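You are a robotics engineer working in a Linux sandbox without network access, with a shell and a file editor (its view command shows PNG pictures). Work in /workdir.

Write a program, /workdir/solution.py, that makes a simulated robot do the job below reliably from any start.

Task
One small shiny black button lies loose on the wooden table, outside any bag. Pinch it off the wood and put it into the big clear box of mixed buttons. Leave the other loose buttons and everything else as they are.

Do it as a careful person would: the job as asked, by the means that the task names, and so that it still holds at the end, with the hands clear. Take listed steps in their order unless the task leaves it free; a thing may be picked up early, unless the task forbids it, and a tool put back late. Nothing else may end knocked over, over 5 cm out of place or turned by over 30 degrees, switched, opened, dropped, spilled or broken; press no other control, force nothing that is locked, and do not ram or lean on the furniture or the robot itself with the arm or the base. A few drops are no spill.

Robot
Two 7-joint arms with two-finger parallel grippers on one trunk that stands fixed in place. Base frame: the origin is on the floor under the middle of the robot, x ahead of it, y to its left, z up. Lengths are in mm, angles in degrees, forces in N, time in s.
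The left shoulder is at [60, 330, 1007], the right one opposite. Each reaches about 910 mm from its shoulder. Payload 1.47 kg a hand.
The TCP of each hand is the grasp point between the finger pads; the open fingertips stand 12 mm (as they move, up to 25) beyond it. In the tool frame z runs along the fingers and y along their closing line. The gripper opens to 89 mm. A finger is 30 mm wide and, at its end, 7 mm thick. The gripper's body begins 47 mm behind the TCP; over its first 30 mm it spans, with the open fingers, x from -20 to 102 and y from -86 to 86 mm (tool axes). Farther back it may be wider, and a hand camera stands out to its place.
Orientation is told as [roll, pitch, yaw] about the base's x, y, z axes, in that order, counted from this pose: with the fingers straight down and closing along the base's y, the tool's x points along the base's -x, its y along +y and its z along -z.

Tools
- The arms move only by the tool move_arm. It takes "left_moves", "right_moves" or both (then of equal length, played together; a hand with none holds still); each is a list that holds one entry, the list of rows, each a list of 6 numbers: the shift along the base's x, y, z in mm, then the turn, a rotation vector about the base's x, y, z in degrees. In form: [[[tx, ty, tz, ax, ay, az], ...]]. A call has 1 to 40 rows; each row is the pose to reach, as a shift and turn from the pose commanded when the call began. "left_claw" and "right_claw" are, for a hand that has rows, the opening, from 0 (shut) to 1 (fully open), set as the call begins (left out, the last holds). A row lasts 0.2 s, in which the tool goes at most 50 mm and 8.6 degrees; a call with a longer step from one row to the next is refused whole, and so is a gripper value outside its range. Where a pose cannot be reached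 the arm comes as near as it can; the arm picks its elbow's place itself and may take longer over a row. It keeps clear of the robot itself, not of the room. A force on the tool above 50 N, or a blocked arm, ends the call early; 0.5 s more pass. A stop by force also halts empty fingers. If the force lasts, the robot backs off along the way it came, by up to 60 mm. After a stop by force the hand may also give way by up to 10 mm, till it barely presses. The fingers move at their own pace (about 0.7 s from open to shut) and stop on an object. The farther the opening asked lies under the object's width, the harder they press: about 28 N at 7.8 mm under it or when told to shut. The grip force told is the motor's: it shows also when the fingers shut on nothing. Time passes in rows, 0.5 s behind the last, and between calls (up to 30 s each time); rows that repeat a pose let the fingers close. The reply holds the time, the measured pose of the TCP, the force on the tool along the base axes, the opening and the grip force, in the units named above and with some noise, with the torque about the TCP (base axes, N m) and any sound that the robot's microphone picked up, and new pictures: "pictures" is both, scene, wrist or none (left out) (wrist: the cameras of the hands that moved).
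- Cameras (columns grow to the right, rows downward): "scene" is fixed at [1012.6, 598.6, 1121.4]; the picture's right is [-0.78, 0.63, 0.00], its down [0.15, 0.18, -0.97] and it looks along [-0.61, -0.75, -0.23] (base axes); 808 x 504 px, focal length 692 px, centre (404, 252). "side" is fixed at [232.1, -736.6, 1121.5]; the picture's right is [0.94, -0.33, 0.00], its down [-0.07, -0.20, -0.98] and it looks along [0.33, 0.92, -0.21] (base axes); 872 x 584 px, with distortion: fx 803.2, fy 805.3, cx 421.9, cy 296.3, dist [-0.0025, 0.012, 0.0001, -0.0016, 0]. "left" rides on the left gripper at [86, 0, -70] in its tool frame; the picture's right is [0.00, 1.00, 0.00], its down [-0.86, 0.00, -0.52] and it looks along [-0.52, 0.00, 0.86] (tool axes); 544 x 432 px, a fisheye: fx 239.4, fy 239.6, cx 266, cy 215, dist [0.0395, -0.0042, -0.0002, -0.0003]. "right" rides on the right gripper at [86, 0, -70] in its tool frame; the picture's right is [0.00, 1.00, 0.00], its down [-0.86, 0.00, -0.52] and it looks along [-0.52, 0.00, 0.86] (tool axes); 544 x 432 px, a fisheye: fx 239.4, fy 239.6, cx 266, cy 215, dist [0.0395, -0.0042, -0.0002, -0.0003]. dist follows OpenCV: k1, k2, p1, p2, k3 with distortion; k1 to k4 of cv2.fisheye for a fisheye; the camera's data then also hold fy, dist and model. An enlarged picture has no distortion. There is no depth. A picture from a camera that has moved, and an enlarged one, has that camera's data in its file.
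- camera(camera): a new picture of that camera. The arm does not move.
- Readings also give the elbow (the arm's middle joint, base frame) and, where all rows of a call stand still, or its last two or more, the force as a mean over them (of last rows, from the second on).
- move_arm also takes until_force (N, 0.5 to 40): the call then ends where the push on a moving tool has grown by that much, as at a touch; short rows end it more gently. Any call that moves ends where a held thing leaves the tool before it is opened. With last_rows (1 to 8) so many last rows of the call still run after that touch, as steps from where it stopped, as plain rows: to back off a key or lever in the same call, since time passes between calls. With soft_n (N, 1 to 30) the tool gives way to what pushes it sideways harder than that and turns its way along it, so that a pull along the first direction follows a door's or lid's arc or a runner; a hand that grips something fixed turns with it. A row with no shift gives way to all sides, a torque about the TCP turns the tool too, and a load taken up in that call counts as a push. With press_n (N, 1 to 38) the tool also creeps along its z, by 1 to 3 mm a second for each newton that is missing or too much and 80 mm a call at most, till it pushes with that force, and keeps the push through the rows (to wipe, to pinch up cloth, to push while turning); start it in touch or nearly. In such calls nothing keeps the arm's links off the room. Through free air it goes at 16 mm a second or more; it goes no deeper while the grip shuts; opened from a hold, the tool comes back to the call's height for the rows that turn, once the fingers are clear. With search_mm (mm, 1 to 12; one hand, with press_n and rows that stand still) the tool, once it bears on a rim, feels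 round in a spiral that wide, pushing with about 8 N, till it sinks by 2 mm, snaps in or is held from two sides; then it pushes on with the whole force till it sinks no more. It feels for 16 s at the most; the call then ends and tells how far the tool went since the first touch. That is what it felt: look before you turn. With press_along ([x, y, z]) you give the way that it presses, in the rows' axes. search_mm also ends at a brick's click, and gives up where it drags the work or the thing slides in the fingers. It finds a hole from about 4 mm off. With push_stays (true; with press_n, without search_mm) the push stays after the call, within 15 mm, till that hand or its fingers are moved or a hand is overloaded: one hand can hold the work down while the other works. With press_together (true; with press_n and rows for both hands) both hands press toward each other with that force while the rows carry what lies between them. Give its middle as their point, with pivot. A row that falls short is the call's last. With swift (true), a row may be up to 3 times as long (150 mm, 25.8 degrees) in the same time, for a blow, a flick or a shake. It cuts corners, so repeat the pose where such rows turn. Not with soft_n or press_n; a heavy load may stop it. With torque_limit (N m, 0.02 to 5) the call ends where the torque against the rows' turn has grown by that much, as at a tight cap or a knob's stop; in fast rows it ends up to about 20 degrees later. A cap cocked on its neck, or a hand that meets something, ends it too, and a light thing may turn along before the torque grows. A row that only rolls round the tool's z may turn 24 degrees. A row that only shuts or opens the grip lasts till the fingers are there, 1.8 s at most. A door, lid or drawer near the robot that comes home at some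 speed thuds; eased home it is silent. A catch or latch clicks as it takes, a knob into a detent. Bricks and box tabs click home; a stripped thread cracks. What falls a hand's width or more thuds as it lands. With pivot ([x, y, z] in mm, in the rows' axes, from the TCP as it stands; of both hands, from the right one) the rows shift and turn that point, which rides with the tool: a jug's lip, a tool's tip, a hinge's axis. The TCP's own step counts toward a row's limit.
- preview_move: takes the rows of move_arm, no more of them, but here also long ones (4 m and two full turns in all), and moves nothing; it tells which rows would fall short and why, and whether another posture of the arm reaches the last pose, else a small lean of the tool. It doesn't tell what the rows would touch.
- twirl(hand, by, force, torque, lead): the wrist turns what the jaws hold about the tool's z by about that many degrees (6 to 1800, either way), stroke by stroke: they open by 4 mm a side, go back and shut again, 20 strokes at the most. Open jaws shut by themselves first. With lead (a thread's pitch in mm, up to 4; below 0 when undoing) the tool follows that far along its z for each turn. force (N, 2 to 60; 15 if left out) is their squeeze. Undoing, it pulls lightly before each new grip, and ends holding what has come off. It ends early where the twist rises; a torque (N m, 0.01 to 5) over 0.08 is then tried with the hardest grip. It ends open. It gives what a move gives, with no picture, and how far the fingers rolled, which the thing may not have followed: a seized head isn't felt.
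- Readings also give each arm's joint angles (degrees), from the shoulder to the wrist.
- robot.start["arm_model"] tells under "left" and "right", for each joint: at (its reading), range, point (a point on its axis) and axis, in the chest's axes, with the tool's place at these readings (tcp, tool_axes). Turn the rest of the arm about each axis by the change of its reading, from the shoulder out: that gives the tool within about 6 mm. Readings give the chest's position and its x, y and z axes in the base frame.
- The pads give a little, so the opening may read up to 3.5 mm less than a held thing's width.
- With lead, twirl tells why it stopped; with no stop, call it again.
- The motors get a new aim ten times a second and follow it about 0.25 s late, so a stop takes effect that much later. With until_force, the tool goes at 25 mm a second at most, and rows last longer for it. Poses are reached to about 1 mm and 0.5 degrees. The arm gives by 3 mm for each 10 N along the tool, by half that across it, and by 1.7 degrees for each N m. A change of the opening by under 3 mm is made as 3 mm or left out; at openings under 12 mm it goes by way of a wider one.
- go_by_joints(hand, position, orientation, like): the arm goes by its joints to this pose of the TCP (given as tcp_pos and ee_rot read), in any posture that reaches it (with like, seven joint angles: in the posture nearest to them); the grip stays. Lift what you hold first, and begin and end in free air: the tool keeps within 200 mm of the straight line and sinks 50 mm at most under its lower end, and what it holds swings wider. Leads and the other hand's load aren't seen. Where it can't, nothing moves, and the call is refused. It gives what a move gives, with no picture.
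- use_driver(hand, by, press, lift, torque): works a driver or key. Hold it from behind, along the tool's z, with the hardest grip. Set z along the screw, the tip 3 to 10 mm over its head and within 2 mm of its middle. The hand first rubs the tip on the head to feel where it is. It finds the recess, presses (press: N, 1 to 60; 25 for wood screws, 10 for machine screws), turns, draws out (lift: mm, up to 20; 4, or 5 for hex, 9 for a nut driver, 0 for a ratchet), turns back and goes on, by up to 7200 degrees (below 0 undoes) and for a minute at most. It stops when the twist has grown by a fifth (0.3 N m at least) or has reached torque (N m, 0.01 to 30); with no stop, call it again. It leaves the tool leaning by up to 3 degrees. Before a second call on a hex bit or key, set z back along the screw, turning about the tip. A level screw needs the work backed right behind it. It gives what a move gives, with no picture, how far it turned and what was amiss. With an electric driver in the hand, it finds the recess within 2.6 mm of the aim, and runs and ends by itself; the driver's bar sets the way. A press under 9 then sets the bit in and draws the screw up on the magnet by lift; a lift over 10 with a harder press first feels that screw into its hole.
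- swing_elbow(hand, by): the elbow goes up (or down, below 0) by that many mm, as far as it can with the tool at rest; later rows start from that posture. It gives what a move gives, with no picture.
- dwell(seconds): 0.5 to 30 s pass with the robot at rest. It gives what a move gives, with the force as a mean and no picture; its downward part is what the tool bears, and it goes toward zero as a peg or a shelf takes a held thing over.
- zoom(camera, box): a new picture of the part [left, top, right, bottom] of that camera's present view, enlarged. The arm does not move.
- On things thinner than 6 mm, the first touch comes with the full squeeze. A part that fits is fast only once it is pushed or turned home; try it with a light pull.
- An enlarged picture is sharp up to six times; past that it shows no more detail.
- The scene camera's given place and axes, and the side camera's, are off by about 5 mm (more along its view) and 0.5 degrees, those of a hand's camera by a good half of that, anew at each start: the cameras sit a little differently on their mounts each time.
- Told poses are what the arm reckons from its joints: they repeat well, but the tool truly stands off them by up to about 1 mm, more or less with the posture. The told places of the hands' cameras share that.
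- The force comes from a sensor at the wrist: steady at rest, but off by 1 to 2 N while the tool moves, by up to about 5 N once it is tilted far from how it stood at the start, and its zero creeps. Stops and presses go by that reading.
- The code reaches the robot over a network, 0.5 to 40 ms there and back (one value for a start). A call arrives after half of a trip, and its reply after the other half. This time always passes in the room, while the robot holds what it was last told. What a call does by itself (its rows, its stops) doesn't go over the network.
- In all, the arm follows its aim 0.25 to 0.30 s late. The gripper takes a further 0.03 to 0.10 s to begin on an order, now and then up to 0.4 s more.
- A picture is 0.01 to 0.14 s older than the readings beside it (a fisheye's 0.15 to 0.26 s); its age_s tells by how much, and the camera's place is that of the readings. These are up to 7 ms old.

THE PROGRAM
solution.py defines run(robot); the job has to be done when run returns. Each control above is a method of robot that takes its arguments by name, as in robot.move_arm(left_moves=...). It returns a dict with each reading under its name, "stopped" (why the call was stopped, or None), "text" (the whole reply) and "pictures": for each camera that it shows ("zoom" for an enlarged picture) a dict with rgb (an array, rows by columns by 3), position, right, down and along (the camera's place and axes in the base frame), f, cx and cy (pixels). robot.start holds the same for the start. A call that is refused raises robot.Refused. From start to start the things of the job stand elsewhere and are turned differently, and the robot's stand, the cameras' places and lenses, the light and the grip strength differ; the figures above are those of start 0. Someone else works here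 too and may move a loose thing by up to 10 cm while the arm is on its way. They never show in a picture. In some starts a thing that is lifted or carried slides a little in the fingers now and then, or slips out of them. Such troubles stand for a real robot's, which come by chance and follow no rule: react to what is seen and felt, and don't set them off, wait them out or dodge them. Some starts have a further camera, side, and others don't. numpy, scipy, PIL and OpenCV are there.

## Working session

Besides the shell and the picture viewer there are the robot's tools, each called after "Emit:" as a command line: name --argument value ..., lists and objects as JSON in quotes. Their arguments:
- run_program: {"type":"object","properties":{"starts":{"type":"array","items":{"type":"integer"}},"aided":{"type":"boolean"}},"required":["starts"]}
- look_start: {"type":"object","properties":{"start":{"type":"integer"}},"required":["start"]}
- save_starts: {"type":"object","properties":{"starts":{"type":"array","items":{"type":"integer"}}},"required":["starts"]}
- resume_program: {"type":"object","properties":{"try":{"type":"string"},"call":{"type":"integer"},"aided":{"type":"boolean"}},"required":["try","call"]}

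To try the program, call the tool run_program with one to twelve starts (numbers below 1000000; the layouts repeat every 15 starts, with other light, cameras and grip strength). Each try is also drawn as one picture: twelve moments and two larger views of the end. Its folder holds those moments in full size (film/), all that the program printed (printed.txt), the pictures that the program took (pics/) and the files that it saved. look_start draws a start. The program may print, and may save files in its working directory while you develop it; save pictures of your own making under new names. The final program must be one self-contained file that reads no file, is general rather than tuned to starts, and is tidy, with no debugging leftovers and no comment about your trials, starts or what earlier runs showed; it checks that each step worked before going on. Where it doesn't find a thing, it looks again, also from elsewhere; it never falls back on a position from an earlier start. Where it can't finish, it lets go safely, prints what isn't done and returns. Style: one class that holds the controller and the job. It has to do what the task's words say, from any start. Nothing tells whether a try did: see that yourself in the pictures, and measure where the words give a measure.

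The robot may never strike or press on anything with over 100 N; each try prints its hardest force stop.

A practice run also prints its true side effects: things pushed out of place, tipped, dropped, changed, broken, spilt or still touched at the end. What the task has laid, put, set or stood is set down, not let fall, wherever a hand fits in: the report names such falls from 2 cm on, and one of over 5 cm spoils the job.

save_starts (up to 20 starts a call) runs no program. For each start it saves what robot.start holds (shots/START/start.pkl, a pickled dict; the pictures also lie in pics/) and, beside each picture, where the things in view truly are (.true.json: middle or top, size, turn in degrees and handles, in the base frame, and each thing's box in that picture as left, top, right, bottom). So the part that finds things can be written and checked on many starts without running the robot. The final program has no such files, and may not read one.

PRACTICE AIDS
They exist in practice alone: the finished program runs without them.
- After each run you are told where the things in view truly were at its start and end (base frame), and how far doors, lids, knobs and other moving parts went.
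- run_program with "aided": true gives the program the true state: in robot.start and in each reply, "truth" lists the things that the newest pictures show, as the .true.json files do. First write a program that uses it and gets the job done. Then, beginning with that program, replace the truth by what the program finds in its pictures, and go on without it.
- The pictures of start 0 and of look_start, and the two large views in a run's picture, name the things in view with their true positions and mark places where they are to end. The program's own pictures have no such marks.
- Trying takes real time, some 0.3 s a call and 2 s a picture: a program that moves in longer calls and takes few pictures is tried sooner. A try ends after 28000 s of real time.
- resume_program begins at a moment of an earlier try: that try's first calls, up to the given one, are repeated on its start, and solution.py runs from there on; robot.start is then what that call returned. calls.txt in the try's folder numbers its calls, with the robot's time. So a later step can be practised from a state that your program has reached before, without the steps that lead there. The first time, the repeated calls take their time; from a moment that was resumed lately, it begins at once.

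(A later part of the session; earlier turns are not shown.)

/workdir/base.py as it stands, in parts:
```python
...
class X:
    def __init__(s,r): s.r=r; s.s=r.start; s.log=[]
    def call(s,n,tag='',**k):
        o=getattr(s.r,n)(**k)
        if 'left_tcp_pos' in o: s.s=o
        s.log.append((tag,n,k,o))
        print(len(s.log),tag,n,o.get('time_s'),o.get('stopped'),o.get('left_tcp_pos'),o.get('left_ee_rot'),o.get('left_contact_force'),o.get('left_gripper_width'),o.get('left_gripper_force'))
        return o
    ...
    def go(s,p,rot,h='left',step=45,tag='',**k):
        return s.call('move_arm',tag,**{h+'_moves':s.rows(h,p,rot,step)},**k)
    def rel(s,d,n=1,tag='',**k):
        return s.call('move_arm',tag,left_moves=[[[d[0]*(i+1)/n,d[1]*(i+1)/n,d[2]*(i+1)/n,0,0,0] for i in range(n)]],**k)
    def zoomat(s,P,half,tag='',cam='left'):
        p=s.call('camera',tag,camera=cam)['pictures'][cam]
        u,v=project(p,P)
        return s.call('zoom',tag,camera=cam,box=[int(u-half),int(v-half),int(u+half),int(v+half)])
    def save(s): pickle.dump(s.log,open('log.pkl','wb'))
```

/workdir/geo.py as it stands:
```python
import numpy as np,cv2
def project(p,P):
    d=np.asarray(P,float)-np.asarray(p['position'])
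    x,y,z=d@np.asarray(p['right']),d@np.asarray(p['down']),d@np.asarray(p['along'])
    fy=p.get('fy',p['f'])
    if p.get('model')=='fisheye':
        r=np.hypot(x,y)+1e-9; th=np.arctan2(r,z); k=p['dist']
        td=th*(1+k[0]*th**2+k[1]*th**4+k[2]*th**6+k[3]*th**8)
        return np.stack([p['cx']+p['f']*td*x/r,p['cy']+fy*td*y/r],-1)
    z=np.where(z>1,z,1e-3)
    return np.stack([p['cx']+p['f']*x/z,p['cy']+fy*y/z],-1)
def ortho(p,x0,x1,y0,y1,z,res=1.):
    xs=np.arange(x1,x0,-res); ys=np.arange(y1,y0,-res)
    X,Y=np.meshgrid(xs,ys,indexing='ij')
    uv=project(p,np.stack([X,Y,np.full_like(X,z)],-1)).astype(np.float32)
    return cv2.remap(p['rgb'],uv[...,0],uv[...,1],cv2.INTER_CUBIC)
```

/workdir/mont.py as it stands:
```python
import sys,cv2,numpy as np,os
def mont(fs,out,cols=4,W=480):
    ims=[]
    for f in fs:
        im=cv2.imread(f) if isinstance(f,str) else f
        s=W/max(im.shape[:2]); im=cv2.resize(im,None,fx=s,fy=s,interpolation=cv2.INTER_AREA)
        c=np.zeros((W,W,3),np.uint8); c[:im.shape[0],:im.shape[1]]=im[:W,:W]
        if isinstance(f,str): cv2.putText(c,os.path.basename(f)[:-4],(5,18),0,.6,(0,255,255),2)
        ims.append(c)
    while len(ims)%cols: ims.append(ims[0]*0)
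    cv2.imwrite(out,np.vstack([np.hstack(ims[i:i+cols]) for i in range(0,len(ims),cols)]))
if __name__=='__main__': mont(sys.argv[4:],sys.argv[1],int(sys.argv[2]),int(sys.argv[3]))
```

View /workdir/v/m.png

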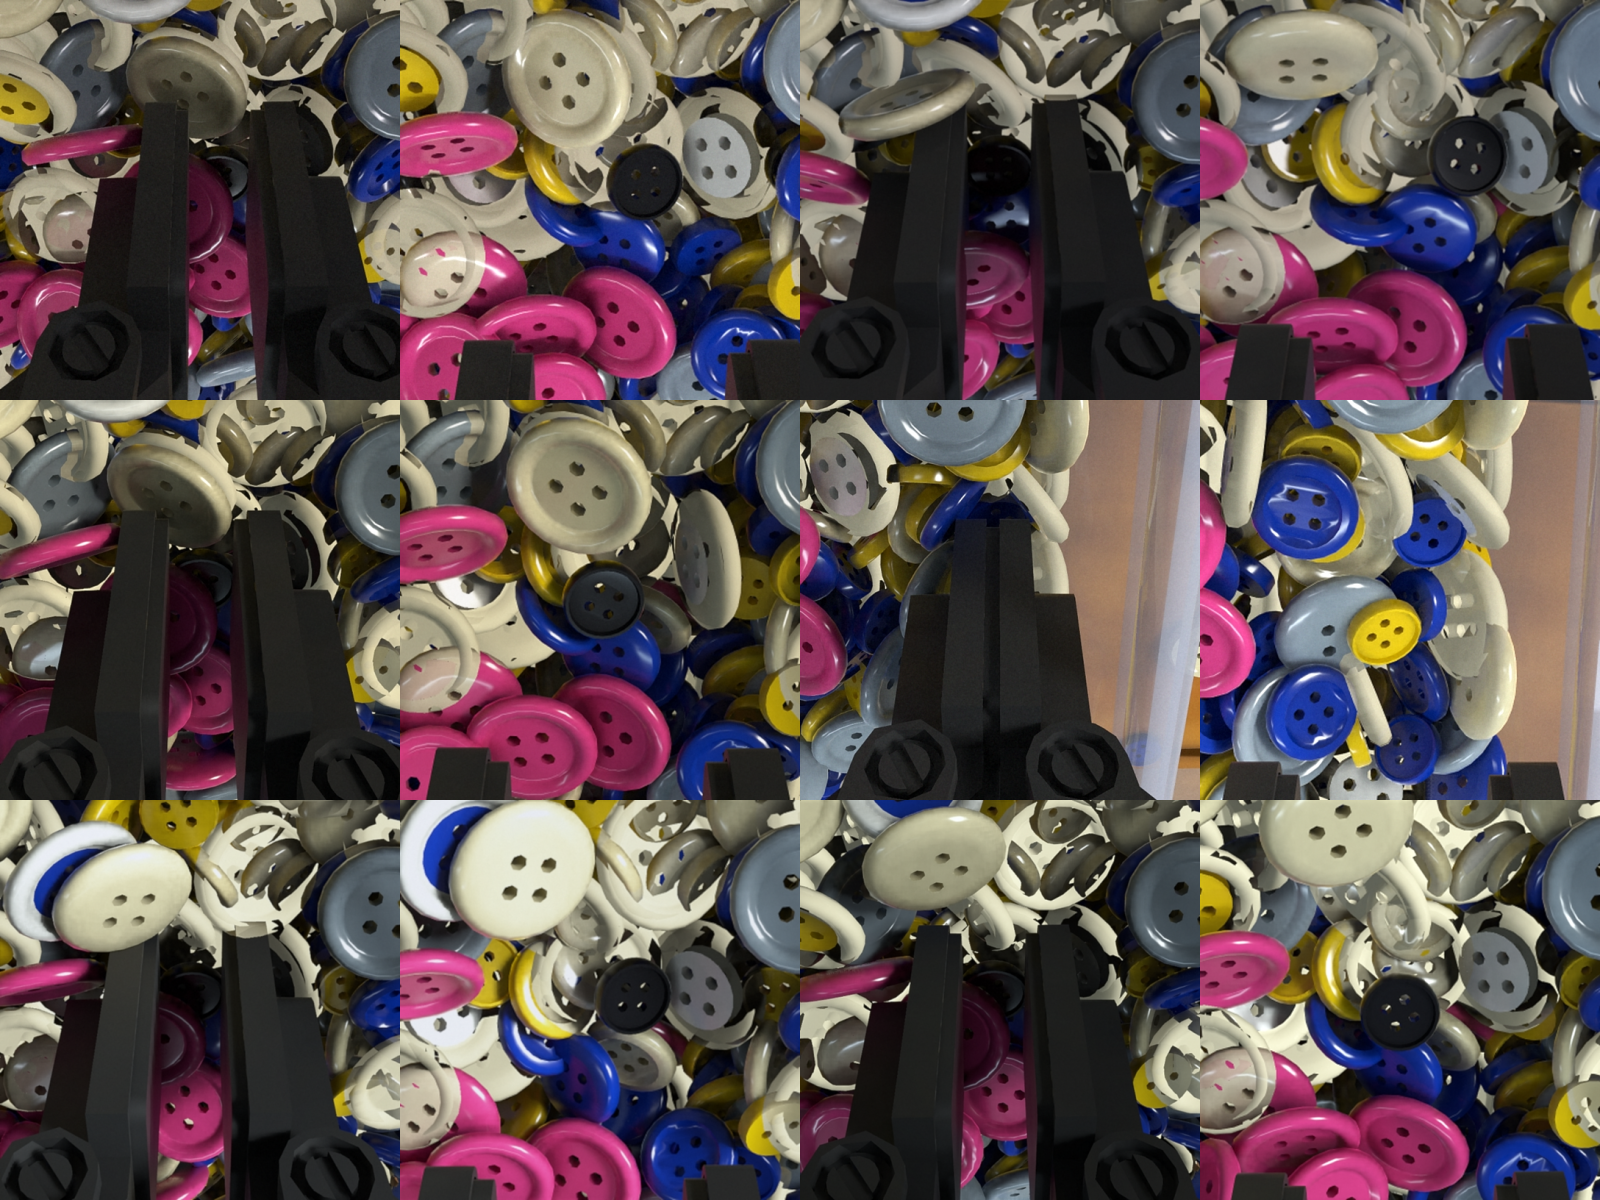

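```bash
cd /workdir; python3 - <<'E'
import pickle,cv2
from mont import mont
ims=[]
for s in [1,4,6]:
    L=pickle.load(open(f'runs/004_start{s}/log.pkl','rb'))
    for tag in ['btn_touch']:
        ims+= [o['pictures']['zoom']['rgb'][:,:,::-1] for t,n,k,o in L if t==tag and n=='zoom'][:2]
L=pickle.load(open(f'runs/004_start4/log.pkl','rb'))
ims+= [o['pictures']['left']['rgb'][:,:,::-1] for t,n,k,o in L if t=='touch'][:1]
for tag in ['btn0','blue0','bags0','bags1','s1z','btn160']: ims+= [o['pictures']['zoom']['rgb'][:,:,::-1] for t,n,k,o in L if t==tag and n=='zoom'][:1]
mont(ims,'v/m.png',4,450)
E
sed -i 's/^        print(len(s.log),tag,n,\(.*\))$/        print(len(s.log),tag,n,\1,file=s.f,flush=True)/; s/s.log=\[\]/s.log=[]; s.f=open("log.txt","w")/' base.py
cat base.py > solution.py; cat >> solution.py <<'E'
def run(robot):
    x=X(robot)
    T=robot.start['truth']
    b=np.array(T[0]['centre']); box=np.array([t for t in T if t['name']=='button box'][0]['centre'])
    def tb(o,b):
        c=[t for t in o['truth'] if t['name']=='small button' and np.linalg.norm(np.array(t['centre'])-(box+[-30,179,-38]))>5]
        return np.array(c[0]['centre']) if c else b
    x.go(b+[0,0,160],[0,0,45],left_claw=0.25)
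    b0=b.copy()
    for rep in range(2):
      for name,p,claw in [('p3c0',3,0),('p3c9',3,9),('p8c0',8,0),('p8c9',8,9),('p15c0',15,0)]:
        x.go(b+[0,0,50],[0,0,45],left_claw=22/89)
        x.go(b+[0,0,33],[0,0,45])
        z0=x.rel([0,0,-15],10,until_force=3,tag=name)['left_tcp_pos'][2]
        z1=x.rel([0,0,0],2,press_n=p)['left_tcp_pos'][2]
        o=x.rel([0,0,0],4,left_claw=claw/89,tag='close',press_n=p); z2=o['left_tcp_pos'][2]; w=o['left_gripper_width']; f=o['left_gripper_force']
        st=[]
        o=x.rel([0,0,25],3,tag='LIFT'); st.append(o['stopped'])
        if not o['stopped']:
            o=x.call('move_arm',left_moves=[[[0,0,20,0,0,0],[20,-20,20,0,0,0],[40,-40,20,0,0,0],[20,-20,20,0,0,0],[0,0,20,0,0,0]]*3]); st.append(o['stopped'])
        print(name,z0,z1,z2,w,f,'->',o['left_gripper_width'],[s and s[:18] for s in st],o['time_s'])
        if not o['stopped']:
            x.go(b+[0,0,30],[0,0,45]); x.rel([0,0,-10],6,until_force=3)
        o=x.rel([0,0,0],3,left_claw=22/89)
        x.rel([0,0,100],3)
        o=x.call('camera',camera='left'); b=tb(o,b)
        if np.linalg.norm(b-b0)>3: print(' at',b)
        b0=b.copy()
        if b[2]<730: return
        x.go(b+[0,0,125],[0,0,45])
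E
```

```text
(no output)
```

View /workdir/v/m.png

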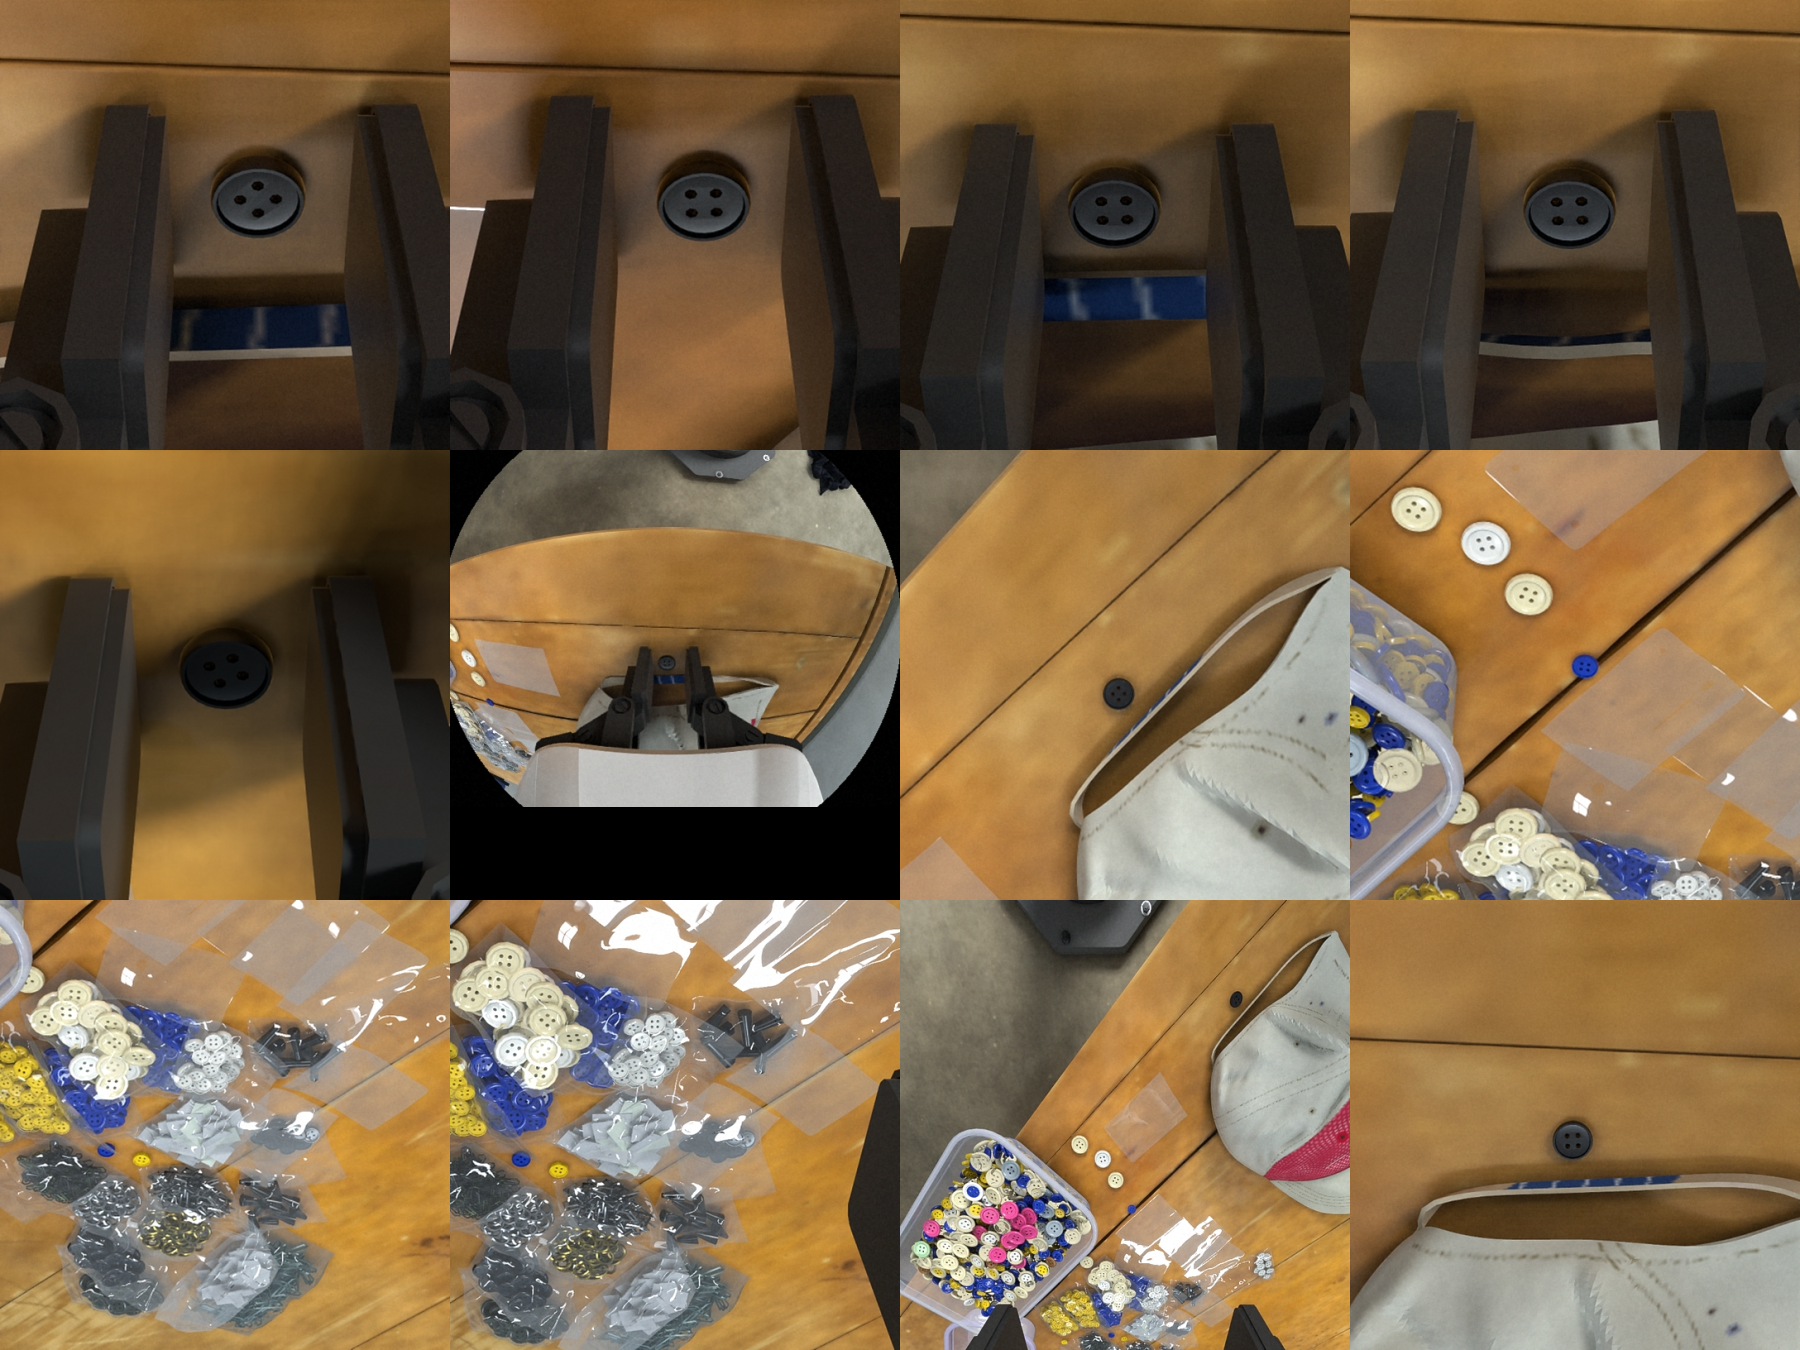

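Emit:
run_program --starts '[1,3,4]' --aided true

```text
start 1: the program ran to its end; ended at 189 s after 129 calls; force stops 0; side effects: none; picture: runs/005_start1/film.png
truly, at the start (base frame, mm): small button middle [395.0, 206.0, 741.0], turned 1.0 degrees; button box middle [652.0, -70.0, 779.0], turned -44.0 degrees; baseball cap middle [507.0, 317.0, 768.0]; large button middle [538.0, 44.0, 742.0], turned 52.0 degrees; large button middle [554.0, 71.0, 742.0], turned 12.0 degrees; zip bag middle [511.0, 124.0, 740.0]; large button middle [581.0, 87.0, 742.0], turned -28.0 degrees; small button middle [621.0, 109.0, 741.0], turned 79.0 degrees
truly, at the end (base frame, mm): small button middle [413.0, 182.0, 746.0], turned 44.0 degrees; button box middle [652.0, -70.0, 779.0], turned -44.0 degrees; zip bag middle [511.0, 124.0, 740.0]; baseball cap middle [507.0, 317.0, 768.0]; large button middle [554.0, 71.0, 742.0], turned 12.0 degrees; large button middle [538.0, 44.0, 742.0], turned 52.0 degrees; large button middle [581.0, 87.0, 742.0], turned -28.0 degrees; small button middle [621.0, 109.0, 741.0], turned 79.0 degrees; zip bag middle [649.0, 133.0, 741.0]; zip bag middle [681.0, 209.0, 741.0]; zip bag middle [681.0, 191.0, 740.0]; zip bag middle [705.0, 124.0, 743.0]; zip bag middle [713.0, 235.0, 742.0]; large button middle [708.0, 40.0, 742.0], turned 110.0 degrees; bag of a few white buttons middle [732.0, 285.0, 743.0], turned -45.0 degrees; bag of large cream buttons middle [751.0, 84.0, 753.0], turned -45.0 degrees
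p3c0 765.1 765.0 765.3 12.1 27.8 -> 0.0 [None, 'stopped in row 6 ('] 11.8
 at [416. 187. 746.]
p3c9 765.1 764.8 765.0 9.6 0.0 -> 9.6 [None, None] 27.6
p8c0 765.5 765.4 764.8 2.8 25.1 -> 2.8 [None, None] 46.5
p8c9 765.1 764.9 764.8 8.4 0.5 -> 8.1 [None, None] 65.4
p15c0 765.1 764.9 764.5 2.8 14.9 -> 2.8 [None, None] 88.6
p3c0 765.2 765.1 764.7 2.8 24.7 -> 2.8 [None, None] 107.6
p3c9 765.2 765.1 764.9 8.7 0.1 -> 8.7 [None, None] 126.0
p8c0 765.2 765.1 764.7 2.8 25.0 -> 2.8 [None, None] 144.7
p8c9 765.1 765.0 765.0 7.1 0.4 -> 7.1 [None, None] 163.5
p15c0 765.6 765.2 764.6 2.8 25.1 -> 2.8 [None, None] 182.9

start 3: the program ran to its end; ended at 173 s after 131 calls; force stops 0; side effects: none; picture: runs/005_start3/film.png
truly, at the start (base frame, mm): small button middle [439.0, 176.0, 741.0], turned 110.0 degrees; button box middle [687.0, -35.0, 779.0], turned -44.0 degrees; baseball cap middle [542.0, 352.0, 768.0]; zip bag middle [546.0, 160.0, 740.0]; large button middle [573.0, 79.0, 742.0], turned 52.0 degrees; large button middle [590.0, 107.0, 742.0], turned 12.0 degrees; large button middle [616.0, 122.0, 742.0], turned -28.0 degrees; small button middle [656.0, 144.0, 741.0], turned 79.0 degrees
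truly, at the end (base frame, mm): small button middle [433.0, 176.0, 741.0], turned 118.0 degrees; button box middle [687.0, -35.0, 779.0], turned -44.0 degrees; zip bag middle [546.0, 160.0, 740.0]; large button middle [573.0, 79.0, 742.0], turned 52.0 degrees; large button middle [590.0, 107.0, 742.0], turned 12.0 degrees; baseball cap middle [542.0, 352.0, 768.0]; large button middle [616.0, 122.0, 742.0], turned -28.0 degrees; small button middle [656.0, 144.0, 741.0], turned 79.0 degrees; zip bag middle [685.0, 169.0, 741.0]; zip bag middle [716.0, 227.0, 740.0]; zip bag middle [716.0, 244.0, 741.0]; zip bag middle [741.0, 159.0, 743.0]; large button middle [743.0, 75.0, 742.0], turned 110.0 degrees; zip bag middle [748.0, 271.0, 742.0]; bag of large cream buttons middle [787.0, 119.0, 753.0], turned -45.0 degrees; bag of a few white buttons middle [767.0, 320.0, 743.0], turned -45.0 degrees
p3c0 765.6 765.6 765.8 12.0 27.6 -> 12.0 [None, None] 13.2
 at [437. 179. 741.]
p3c9 765.5 765.4 765.4 12.0 16.3 -> 12.0 [None, None] 30.0
p8c0 765.5 765.3 765.6 12.0 28.0 -> 12.0 [None, None] 47.1
p8c9 765.2 765.1 765.2 12.0 16.2 -> 12.0 [None, None] 64.2
p15c0 765.5 765.2 765.2 12.0 26.3 -> 12.0 [None, None] 82.5
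p3c0 765.5 765.5 765.4 12.0 28.1 -> 12.0 [None, None] 99.7
p3c9 765.3 765.2 765.2 12.0 16.1 -> 12.0 [None, None] 116.2
p8c0 765.3 765.2 765.2 12.0 25.9 -> 12.0 [None, None] 133.3
p8c9 765.5 765.4 765.4 12.0 16.5 -> 12.0 [None, None] 150.2
p15c0 765.4 765.3 765.2 12.0 27.7 -> 12.0 [None, None] 167.6

start 4: the program ran to its end; ended at 147 s after 115 calls; force stops 1, the hardest at 50 N; side effects: none; picture: runs/005_start4/film.png
truly, at the start (base frame, mm): small button middle [474.0, 209.0, 741.0], turned -42.0 degrees; button box middle [722.0, -71.0, 779.0], turned -44.0 degrees; large button middle [608.0, 43.0, 742.0], turned 52.0 degrees; large button middle [625.0, 71.0, 742.0], turned 12.0 degrees; baseball cap middle [578.0, 316.0, 768.0]; zip bag middle [581.0, 124.0, 740.0]; large button middle [652.0, 87.0, 742.0], turned -28.0 degrees; small button middle [692.0, 108.0, 741.0], turned 79.0 degrees
truly, at the end (base frame, mm): small button middle [467.0, 211.0, 741.0], turned -110.0 degrees; button box middle [722.0, -71.0, 779.0], turned -44.0 degrees; baseball cap middle [580.0, 313.0, 768.0]; zip bag middle [581.0, 124.0, 740.0]; large button middle [625.0, 71.0, 742.0], turned 12.0 degrees; large button middle [608.0, 43.0, 742.0], turned 52.0 degrees; large button middle [652.0, 87.0, 742.0], turned -28.0 degrees; small button middle [692.0, 108.0, 741.0], turned 79.0 degrees; zip bag middle [720.0, 133.0, 741.0]; zip bag middle [752.0, 209.0, 741.0]; zip bag middle [752.0, 191.0, 740.0]; zip bag middle [784.0, 235.0, 742.0]; zip bag middle [776.0, 124.0, 743.0]; bag of a few white buttons middle [803.0, 285.0, 743.0], turned -45.0 degrees; large button middle [778.0, 39.0, 742.0], turned 110.0 degrees; bag of cord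 locks middle [837.0, 203.0, 746.0], turned -45.0 degrees
p3c0 766.4 766.2 767.8 1.3 27.9 -> 1.3 [None, None] 13.1
 at [477. 206. 741.]
p3c9 766.2 766.0 768.6 4.8 3.0 -> 8.3 ['stopped in row 3 ('] 26.4
 at [480. 203. 741.]
p8c0 766.1 765.4 766.6 0.0 15.7 -> 0.0 ['stopped in row 3 ('] 37.4
 at [483. 200. 741.]
p8c9 766.3 765.3 766.7 0.0 1.8 -> 9.1 ['stopped in row 3 ('] 48.8
p15c0 766.2 765.2 767.1 6.7 14.7 -> 0.0 ['stopped in row 3 ('] 59.8
 at [489. 194. 741.]
p3c0 766.4 766.2 767.1 1.6 10.9 -> 1.9 [None, None] 79.4
 at [485. 197. 741.]
p3c9 765.4 765.3 765.2 11.5 17.9 -> 11.5 [None, None] 97.1
p8c0 765.3 765.1 764.8 11.5 28.1 -> 0.0 [None, 'stopped in row 3 ('] 111.8
 at [484. 193. 741.]
p8c9 765.2 765.0 764.9 12.0 17.2 -> 9.6 [None, 'stopped in row 15 '] 127.0
 at [466. 211. 741.]
p15c0 765.1 764.8 764.9 11.5 27.8 -> 11.5 [None, None] 141.3
```

```bash
cd /workdir; grep -n -B3 -A1 -i 'above\|overload\|50 N' runs/005_start4/log.txt | cut -c1-260; tail -8 runs/004_start6/calls.txt | cut -c1-200
cat base.py > solution.py; cat >> solution.py <<'E'
def run(robot):
    x=X(robot)
    def tb():
        o=x.call('camera',camera='left')
        print(x.s['time_s'],[(t['centre'],t['tilt'],t['yaw']) for t in o['truth'] if t['name']=='small button' and t['centre'][2]>750])
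    c=np.array(x.s['left_tcp_pos'])-[0,0,24]
    x.rel([0,0,0],3,left_claw=0.22,tag='open'); tb()
    x.rel([0,0,60],4); tb()
    for i in range(6):
        x.zoomat(c,40)
        x.call('dwell',seconds=1.5); tb()
    x.rel([0,0,100],3)
E
```

```text
104-104  move_arm 132.2 None [466.1, 211.3, 773.4] [0.0, -0.2, 44.9] [0.8, 0.3, -0.1] 22.4 0.1
105-105 p15c0 move_arm 134.2 stopped in row 8 (left hand): the force on the tool changed by as much as was asked; the commanded pose now lies on the row's line, as far along as the tool got [465.7, 211.4, 765.1] [0.0, -0.2, 44.9] [0.9, 0.3, 0.2] 22.4 0.0
106-106  move_arm 135.8 None [467.5, 210.1, 764.8] [0.1, 0.0, 45.0] [-3.0, 0.8, 17.9] 22.1 0.9
107:107 close move_arm 136.6 stopped in row 1 (left hand): the force on the tool passed its limit at 50 N (the readings are from after the stop); the commanded pose is now the measured one [468.3, 210.2, 764.9] [0.2, 0.1, 45.0] [0.9, 0.0, 0.2] 11.5 27.8
108-108 LIFT move_arm 137.8 None [468.3, 209.6, 789.4] [0.2, 0.1, 45.0] [0.6, 0.3, -0.2] 11.5 28.4
28 22.6 s move_arm
29 22.6 s camera
30 22.6 s zoom
31 24.2 s move_arm
32 25.6 s move_arm
33 25.6 s camera
34 25.6 s zoom
35 26.9 s move_arm
```

Emit:
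resume_program --try "004_start6" --call 28 --aided true

```text
start 6: the program ran to its end; ended at 39 s after 29 calls; force stops 0; side effects: none; picture: runs/006_start6/film.png
truly, at the start (base frame, mm): small button middle [641.0, 250.0, 741.0], turned 159.0 degrees; button box middle [687.0, -35.0, 779.0], turned -44.0 degrees; baseball cap middle [542.0, 352.0, 768.0]; zip bag middle [546.0, 159.0, 740.0]; large button middle [590.0, 106.0, 742.0], turned 12.0 degrees; large button middle [573.0, 79.0, 742.0], turned 52.0 degrees; large button middle [616.0, 122.0, 742.0], turned -28.0 degrees
truly, at the end (base frame, mm): small button middle [619.0, 2.0, 784.0], turned 158.0 degrees; button box middle [687.0, -35.0, 779.0], turned -44.0 degrees; large button middle [573.0, 79.0, 742.0], turned 52.0 degrees; large button middle [590.0, 106.0, 742.0], turned 12.0 degrees; large button middle [616.0, 122.0, 742.0], turned -28.0 degrees; large button middle [743.0, 75.0, 742.0], turned 110.0 degrees; small button middle [656.0, 144.0, 741.0], turned 79.0 degrees; zip bag middle [546.0, 159.0, 740.0]; zip bag middle [685.0, 168.0, 741.0]; bag of large cream buttons middle [787.0, 119.0, 753.0], turned -45.0 degrees; zip bag middle [741.0, 159.0, 743.0]; bag of small yellow buttons middle [843.0, 74.0, 752.0], turned -45.0 degrees; bag of small yellow buttons middle [857.0, 15.0, 749.0], turned -45.0 degrees; bag of blue buttons middle [804.0, 152.0, 746.0], turned -45.0 degrees; bag of blue buttons middle [841.0, 104.0, 748.0], turned -45.0 degrees; zip bag middle [716.0, 226.0, 740.0]
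24.2 [([628.0, 0.0, 790.0], 16, 158.0)]
25.5 [([624.0, 1.0, 790.0], 16, 160.0)]
27.7 [([619.0, 2.0, 784.0], 23, 167.0)]
29.8 [([619.0, 2.0, 784.0], 20, 165.0)]
31.9 [([619.0, 2.0, 784.0], 24, 164.0)]
34.0 [([619.0, 2.0, 784.0], 14, 162.0)]
36.1 [([619.0, 2.0, 784.0], 20, 161.0)]
38.3 [([619.0, 2.0, 784.0], 16, 157.0)]
```

```bash
cd /workdir; cat base.py > solution.py; cat >> solution.py <<'E'
def run(robot):
    x=X(robot)
    T=robot.start['truth']
    b=np.array(T[0]['centre']); box=np.array([t for t in T if t['name']=='button box'][0]['centre'])
    home=box+[-190,200,-38]
    def tb(o,b):
        c=[t for t in o['truth'] if t['name']=='small button' and np.linalg.norm(np.array(t['centre'])-(box+[-30,179,-38]))>5]
        return np.array(c[0]['centre']) if c else b
    x.go(b+[0,0,160],[0,0,45],left_claw=0.25)
    for rep in range(3):
      for h,claw in [(8,0),(8,9),(90,0),(90,9)]:
        if b[2]>744:
            x.zoomat(b,40)
            x.go(b+[-12,12,50],[0,0,45],left_claw=0); x.go(b+[-12,12,27],[0,0,45]); x.rel([12,-12,0],6); x.rel([0,0,100],3)
            x.call('dwell',seconds=1); b=tb(x.call('camera',camera='left'),b); print(' tipped',b)
        off=np.array([-5,-5,0])
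        x.go(b+off+[0,0,50],[0,0,45],left_claw=22/89)
        x.go(b+off+[0,0,33],[0,0,45])
        z0=x.rel([0,0,-18],10,until_force=3)['left_tcp_pos'][2]
        x.rel([0,0,0],2,press_n=3)
        o=x.rel([0,0,0],4,left_claw=claw/89,tag='close',press_n=3); w=o['left_gripper_width']; f=o['left_gripper_force']; t0=o['time_s']
        o=x.rel([0,0,h],3 if h<20 else 5,tag='LIFT')
        if not o['stopped']: o=x.go(home+[0,0,24+h],[0,0,45],step=15)
        for k in range(2):
            if not o['stopped']:
                o=x.call('move_arm',left_moves=[[[10,-10,0,0,0,0],[20,-20,0,0,0,0],[10,-10,0,0,0,0],[0,0,0,0,0,0]]*4])
        p=np.array(o['left_tcp_pos'])-[0,0,24]; lost=o['stopped']; t1=o['time_s']
        if not lost:
            x.go(home+[0,0,30],[0,0,45]); x.rel([0,0,-10],6,until_force=3)
        o=x.rel([0,0,0],3,left_claw=22/89)
        x.rel([0,0,max(10,120-(x.s['left_tcp_pos'][2]-765))],3)
        x.call('dwell',seconds=1)
        b=tb(x.call('camera',camera='left'),b)
        print(h,claw,z0,w,f,'LOST' if lost else 'ok',round(t1-t0,1),(b-p).round() if lost else '',b[2])
        if b[2]<730: return
        x.go(b+[0,0,125],[0,0,45])
E
```

```text
(no output)
```

Emit:
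run_program --starts '[1,4,7,8]' --aided true

```text
start 1: the program ran to its end; ended at 268 s after 183 calls; force stops 1, the hardest at 50 N; side effects: cap was pushed out of place; picture: runs/007_start1/film.png
truly, at the start (base frame, mm): small button middle [395.0, 206.0, 741.0], turned 1.0 degrees; button box middle [652.0, -70.0, 779.0], turned -44.0 degrees; baseball cap middle [507.0, 317.0, 768.0]; large button middle [538.0, 44.0, 742.0], turned 52.0 degrees; large button middle [554.0, 71.0, 742.0], turned 12.0 degrees; zip bag middle [511.0, 124.0, 740.0]; large button middle [581.0, 87.0, 742.0], turned -28.0 degrees; small button middle [621.0, 109.0, 741.0], turned 79.0 degrees
truly, at the end (base frame, mm): small button middle [467.0, 134.0, 741.0], turned 123.0 degrees; button box middle [652.0, -70.0, 779.0], turned -44.0 degrees; zip bag middle [520.0, 129.0, 742.0]; baseball cap middle [403.0, 245.0, 764.0]; large button middle [538.0, 44.0, 742.0], turned 52.0 degrees; large button middle [560.0, 65.0, 742.0], turned 8.0 degrees; large button middle [585.0, 84.0, 742.0], turned -33.0 degrees; small button middle [621.0, 109.0, 741.0], turned 79.0 degrees; zip bag middle [649.0, 133.0, 741.0]; zip bag middle [681.0, 191.0, 740.0]; zip bag middle [681.0, 209.0, 741.0]; zip bag middle [705.0, 124.0, 743.0]; large button middle [708.0, 40.0, 742.0], turned 110.0 degrees; zip bag middle [713.0, 235.0, 742.0]; bag of large cream buttons middle [751.0, 84.0, 753.0], turned -45.0 degrees; bag of blue buttons middle [769.0, 117.0, 746.0], turned -45.0 degrees
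8 0 765.1 12.1 27.9 ok 10.8  742.0
8 9 766.2 8.7 0.1 ok 9.5  741.0
90 0 767.4 1.6 28.2 ok 11.3  741.0
90 9 764.9 12.1 15.7 ok 11.1  741.0
8 0 767.9 1.6 27.8 ok 9.5  741.0
8 9 765.7 8.7 0.0 ok 10.0  741.0
90 0 765.8 0.0 22.2 LOST 0.9 [  4.   8. -38.] 741.0
90 9 765.8 7.8 3.3 LOST 1.0 [  3.   6. -47.] 741.0
8 0 765.7 0.0 21.7 ok 9.7  741.0
8 9 765.6 8.4 0.2 ok 9.7  741.0
90 0 765.9 2.8 24.8 ok 10.1  741.0
90 9 764.9 11.5 17.3 ok 9.9  741.0

start 4: the program ran to its end; ended at 223 s after 166 calls; force stops 0; side effects: none; picture: runs/007_start4/film.png
truly, at the start (base frame, mm): small button middle [474.0, 209.0, 741.0], turned -42.0 degrees; button box middle [722.0, -71.0, 779.0], turned -44.0 degrees; large button middle [608.0, 43.0, 742.0], turned 52.0 degrees; large button middle [625.0, 71.0, 742.0], turned 12.0 degrees; baseball cap middle [578.0, 316.0, 768.0]; zip bag middle [581.0, 124.0, 740.0]; large button middle [652.0, 87.0, 742.0], turned -28.0 degrees; small button middle [692.0, 108.0, 741.0], turned 79.0 degrees
truly, at the end (base frame, mm): small button middle [539.0, 117.0, 741.0], turned 129.0 degrees; button box middle [722.0, -71.0, 779.0], turned -44.0 degrees; zip bag middle [574.0, 127.0, 742.0]; large button middle [625.0, 71.0, 742.0], turned 12.0 degrees; large button middle [608.0, 43.0, 742.0], turned 52.0 degrees; large button middle [652.0, 87.0, 742.0], turned -28.0 degrees; small button middle [692.0, 108.0, 741.0], turned 79.0 degrees; baseball cap middle [578.0, 316.0, 768.0]; zip bag middle [720.0, 133.0, 741.0]; zip bag middle [752.0, 191.0, 740.0]; zip bag middle [752.0, 209.0, 741.0]; zip bag middle [776.0, 124.0, 743.0]; large button middle [778.0, 39.0, 742.0], turned 110.0 degrees; zip bag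 middle [784.0, 235.0, 742.0]; bag of large cream buttons middle [822.0, 83.0, 753.0], turned -45.0 degrees; bag of blue buttons middle [839.0, 117.0, 746.0], turned -45.0 degrees
8 0 765.3 12.0 28.2 LOST 2.9 [-14.  20.  -8.] 741.0
8 9 765.1 11.5 18.1 LOST 6.1 [11. -2. -7.] 742.0
90 0 766.1 11.2 24.5 ok 9.8  742.0
90 9 765.9 11.5 18.0 ok 10.0  742.0
8 0 765.9 0.0 22.2 LOST 1.1 [ 6.  2. -6.] 743.0
8 9 766.0 8.0 0.0 ok 9.5  741.0
90 0 765.9 0.0 22.1 LOST 0.8 [ 10.   2. -37.] 741.0
90 9 766.0 8.0 0.0 ok 10.0  741.0
8 0 766.0 0.0 22.4 LOST 1.1 [ 2.  8. -9.] 741.0
8 9 765.8 7.7 0.0 ok 9.6  741.0
90 0 765.9 0.0 22.3 LOST 0.9 [  8.   0. -38.] 741.0
90 9 765.9 9.6 0.0 ok 10.0  741.0

start 7: the program ran to its end; ended at 225 s after 168 calls; force stops 0; side effects: none; picture: runs/007_start7/film.png
truly, at the start (base frame, mm): small button middle [407.0, 206.0, 741.0], turned -171.0 degrees; button box middle [722.0, -71.0, 779.0], turned -44.0 degrees; baseball cap middle [578.0, 316.0, 768.0]; zip bag middle [581.0, 124.0, 740.0]
truly, at the end (base frame, mm): small button middle [504.0, 155.0, 741.0], turned -147.0 degrees; button box middle [722.0, -71.0, 779.0], turned -44.0 degrees; zip bag middle [553.0, 155.0, 740.0]; baseball cap middle [578.0, 316.0, 768.0]; large button middle [625.0, 71.0, 742.0], turned 12.0 degrees; large button middle [608.0, 43.0, 742.0], turned 52.0 degrees; large button middle [652.0, 87.0, 742.0], turned -28.0 degrees; small button middle [692.0, 108.0, 741.0], turned 79.0 degrees; zip bag middle [720.0, 133.0, 741.0]; zip bag middle [752.0, 191.0, 740.0]; zip bag middle [752.0, 209.0, 741.0]; zip bag middle [776.0, 124.0, 743.0]; zip bag middle [784.0, 235.0, 742.0]; large button middle [778.0, 39.0, 742.0],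 turned 110.0 degrees; bag of large cream buttons middle [822.0, 83.0, 753.0], turned -45.0 degrees; bag of a few white buttons middle [803.0, 285.0, 743.0], turned -45.0 degrees
8 0 765.5 12.2 28.0 ok 11.2  742.0
8 9 766.4 8.7 0.4 ok 9.4  741.0
90 0 766.4 0.0 22.4 LOST 0.9 [  5.   6. -39.] 741.0
90 9 766.4 8.0 0.1 ok 9.8  741.0
8 0 766.3 0.0 21.4 LOST 1.0 [ 9.  3. -9.] 741.0
8 9 766.5 8.4 0.4 ok 9.4  741.0
90 0 766.5 0.0 21.5 LOST 0.8 [  5.   4. -35.] 741.0
90 9 766.5 8.7 0.1 ok 9.8  741.0
8 0 766.4 0.0 21.9 LOST 0.8 [ 6.  5. -8.] 741.0
8 9 766.4 8.7 0.0 ok 9.3  741.0
90 0 766.3 0.0 22.1 LOST 0.9 [  4.   4. -39.] 741.0
90 9 766.7 8.7 0.1 ok 9.8  741.0

start 8: the program ran to its end; ended at 236 s after 173 calls; force stops 0; side effects: none; picture: runs/007_start8/film.png
truly, at the start (base frame, mm): small button middle [450.0, 275.0, 741.0], turned -94.0 degrees; button box middle [722.0, 0.0, 779.0], turned -44.0 degrees; large button middle [608.0, 114.0, 742.0], turned 52.0 degrees; large button middle [625.0, 142.0, 742.0], turned 12.0 degrees; large button middle [652.0, 157.0, 742.0], turned -28.0 degrees; zip bag middle [581.0, 195.0, 740.0]; baseball cap middle [578.0, 387.0, 768.0]; small button middle [692.0, 179.0, 741.0], turned 79.0 degrees; large button middle [778.0, 110.0, 742.0], turned 110.0 degrees; zip bag middle [720.0, 204.0, 741.0]
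truly, at the end (base frame, mm): small button middle [548.0, 183.0, 741.0], turned -81.0 degrees; button box middle [722.0, 0.0, 779.0], turned -44.0 degrees; zip bag middle [577.0, 209.0, 740.0]; large button middle [625.0, 142.0, 742.0], turned 12.0 degrees; large button middle [608.0, 114.0, 742.0], turned 52.0 degrees; large button middle [652.0, 157.0, 742.0], turned -28.0 degrees; small button middle [692.0, 179.0, 741.0], turned 79.0 degrees; zip bag middle [720.0, 204.0, 741.0]; baseball cap middle [578.0, 387.0, 768.0]; zip bag middle [752.0, 262.0, 740.0]; zip bag middle [752.0, 279.0, 741.0]; zip bag middle [776.0, 194.0, 743.0]; large button middle [778.0, 110.0, 742.0], turned 110.0 degrees; zip bag middle [784.0, 306.0, 742.0]; bag of large cream buttons middle [822.0, 154.0, 753.0], turned -45.0 degrees; bag of blue buttons middle [839.0, 187.0, 746.0], turned -45.0 degrees
8 0 765.4 11.9 24.8 ok 10.7  741.0
8 9 765.4 11.9 15.9 ok 9.9  741.0
90 0 766.3 0.0 19.1 LOST 0.8 [  5.   5. -37.] 742.0
90 9 766.3 10.1 0.3 ok 9.7  741.0
8 0 766.2 0.0 18.9 LOST 0.9 [ 4.  7. -8.] 741.0
8 9 766.3 8.4 0.0 ok 9.3  741.0
90 0 766.0 0.0 19.7 LOST 0.8 [  6.   5. -38.] 741.0
90 9 766.1 8.4 0.5 ok 9.7  741.0
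8 0 766.3 0.0 19.3 ok 9.3  741.0
8 9 766.4 4.9 3.8 LOST 0.9 [ 7.  3. -8.] 742.0
90 0 766.5 0.0 0.1 ok 9.7  741.0
90 9 766.3 7.7 0.0 ok 9.8  741.0
```

```bash
cd /workdir; cat > t1.py <<'E'
import pickle,cv2,numpy as np
from scipy.spatial.transform import Rotation as Rot
from geo import project
from mont import mont
R0=np.diag([-1.,1,-1])
ims=[]
for s in [1,2,3,4,5,6]:
    L=pickle.load(open(f'runs/004_start{s}/log.pkl','rb'))
    last=None
    for t,n,k,o in L:
        if 'left_tcp_pos' in o: last=o
        if t=='btn_touch' and n=='zoom':
            p=o['pictures']['zoom']; R=Rot.from_euler('xyz',last['left_ee_rot'],degrees=True).as_matrix()@R0; c=np.array(last['left_tcp_pos'])
            print(s,(R.T@(p['position']-c)).round(1),(R.T@p['along']).round(3),k['box'],p['f'],p['cx'],p['cy'],last['left_gripper_width'])
            g=np.arange(-25,25,.125); X,Y=np.meshgrid(-g,g,indexing='ij')
            uv=project(p,c+np.stack([X,Y,X*0+25],-1)@R.T).astype(np.float32)
            im=cv2.remap(p['rgb'],uv[...,0],uv[...,1],cv2.INTER_LINEAR)[:,:,::-1].copy()
            im=(255*(im/255)**.6).astype(np.uint8)
            b=R.T@(np.array([q['centre'] for q in last['truth'] if q['name']=='small button'][0])-c)
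            cv2.circle(im,(int(200+b[1]*8),int(200-b[0]*8)),48,(0,255,0),1)
            w=last['left_gripper_width']/2
            for sg in(-1,1): cv2.rectangle(im,(int(200+sg*w*8),80),(int(200+sg*(w+7)*8),320),(0,0,255),1)
            ims.append(im); break
mont(ims,'v/m.png',3,400)
E
python3 t1.py
```

```text
1 [ 86.7   0.4 -70.6] [-0.517 -0.001  0.856] [214, 211, 314, 311] 1222.3 283.0 21.5 22.9
2 [ 87.7  -0.1 -70. ] [-0.519  0.002  0.855] [215, 212, 315, 312] 1222.3 277.2 15.7 21.6
3 [ 86.8  -0.6 -70.9] [-0.516 -0.001  0.856] [217, 211, 317, 311] 1223.8 266.1 21.2 22.8
4 [ 86.7  -0.7 -70.9] [-0.518  0.001  0.855] [215, 209, 315, 309] 1226.6 277.6 31.8 21.6
5 [ 86.1  -0.6 -70.7] [-0.518 -0.001  0.855] [216, 211, 316, 311] 1223.8 271.8 21.2 22.9
6 [ 86.5  -0.2 -70.7] [-0.516  0.001  0.856] [216, 212, 316, 312] 1221.0 271.8 16.0 21.6
```

View /workdir/v/m.png

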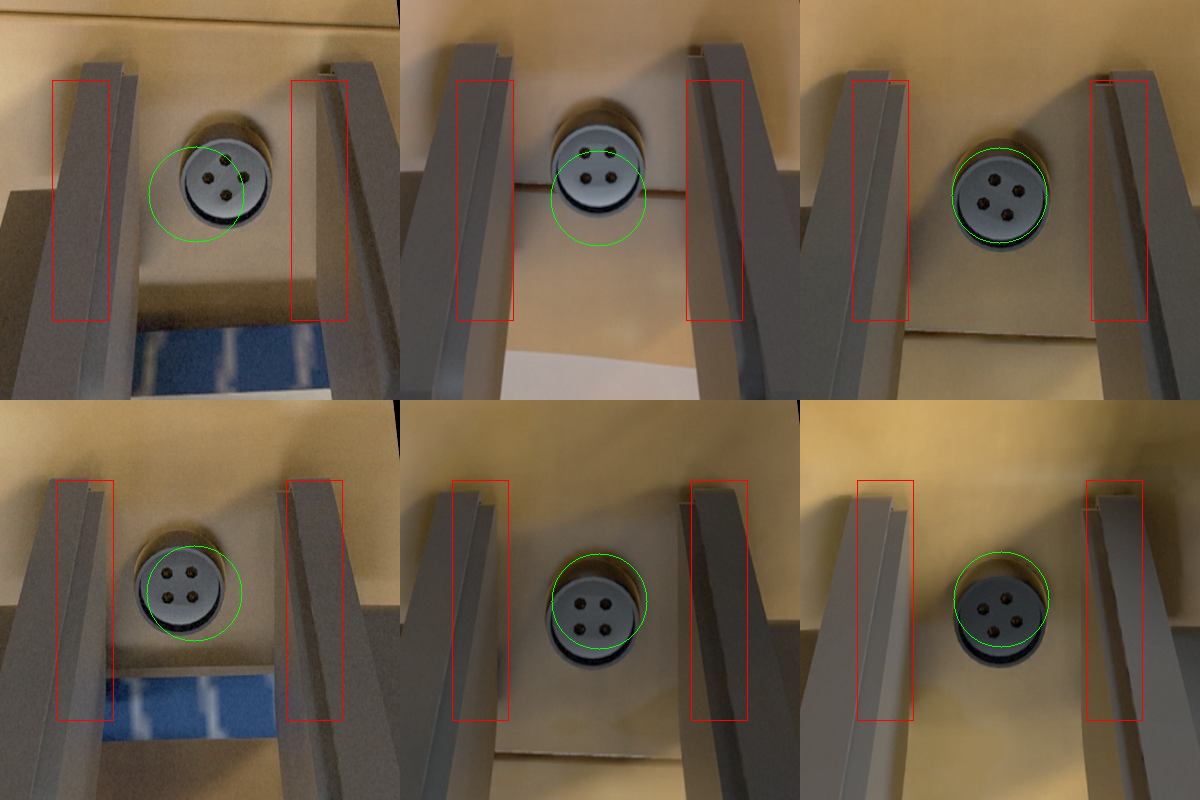

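```bash
cd /workdir; cat base.py > solution.py; cat >> solution.py <<'E'
def run(robot):
    x=X(robot)
    x.log.append(('start','start',{},robot.start))
    T=robot.start['truth']
    b=np.array(T[0]['centre']); box=np.array([t for t in T if t['name']=='button box'][0]['centre'])
    def settle(tag,pic='wrist'):
        return x.rel([0,0,0],1,tag=tag,pictures=pic)
    def zoom(p,c,half,tag):
        g=np.linspace(-half,half,5); P=np.array([[c[0]+i,c[1]+j,c[2]] for i in g for j in g])
        uv=project(p,P); lo=np.clip(uv.min(0),0,[543,431]); hi=np.clip(uv.max(0),0,[543,431])
        try: x.call('zoom',tag,camera='left',box=[int(lo[0]),int(lo[1]),int(hi[0])+1,int(hi[1])+1]); x.log[-1][2]['c']=c
        except robot.Refused as e: print('refused',tag,c,lo,hi,e)
    x.go([400,-300,1100],[0,0,0],h='right')
    x.go([560,170,1040],[0,0,0],left_claw=24/89); settle('A')
    x.go([600,100,1040],[0,0,0]); p=settle('B')['pictures']['left']
    for c in [(420,200),(620,200),(620,0),(820,200),(620,400),(420,400),(820,0)]:
        zoom(p,np.array([*c,742.]),115,'tile')
    x.go(b+[86,0,125],[0,0,0]); p=settle('top')['pictures']['left']
    zoom(p,b,75,'topz')
    x.go(b+[-4,-4,125],[0,0,45])
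    x.rel([0,0,-110],22,until_force=3,tag='touch'); p=settle('touch')['pictures']['left']
    zoom(p,np.array(x.s['left_tcp_pos'])-[0,0,25],22,'touchz')
    x.rel([0,0,0],1,press_n=3)
    o=x.rel([0,0,0],4,left_claw=9/89,press_n=3,tag='close')
    print(o['left_tcp_pos'],o['left_gripper_width'],o['left_gripper_force'])
    o=x.rel([0,0,88],2,tag='lift')
    t=box+70*np.array([-.72,.69,0])+15*np.array([-.69,-.72,0]); t[2]=855
    if not o['stopped']: o=x.go(t,[0,0,45],tag='carry',pictures='wrist')
    if o['stopped']: print('LOST',o['left_tcp_pos'])
    else:
        p=o['pictures']['left']
        zoom(p,t-[0,0,65],80,'overz')
        x.rel([0,0,-60],20,until_force=2.5,tag='boxtouch')
        c=np.array(x.s['left_tcp_pos'])-[0,0,24]
        x.rel([0,0,0],3,left_claw=0.22,tag='open')
        x.go(t+[0,0,20],[0,0,45]); p=settle('after')['pictures']['left']
        for i in range(3):
            zoom(p,c,35,'afterz'); x.call('dwell',seconds=1.5)
    x.save()
E
```

```text
(no output)
```

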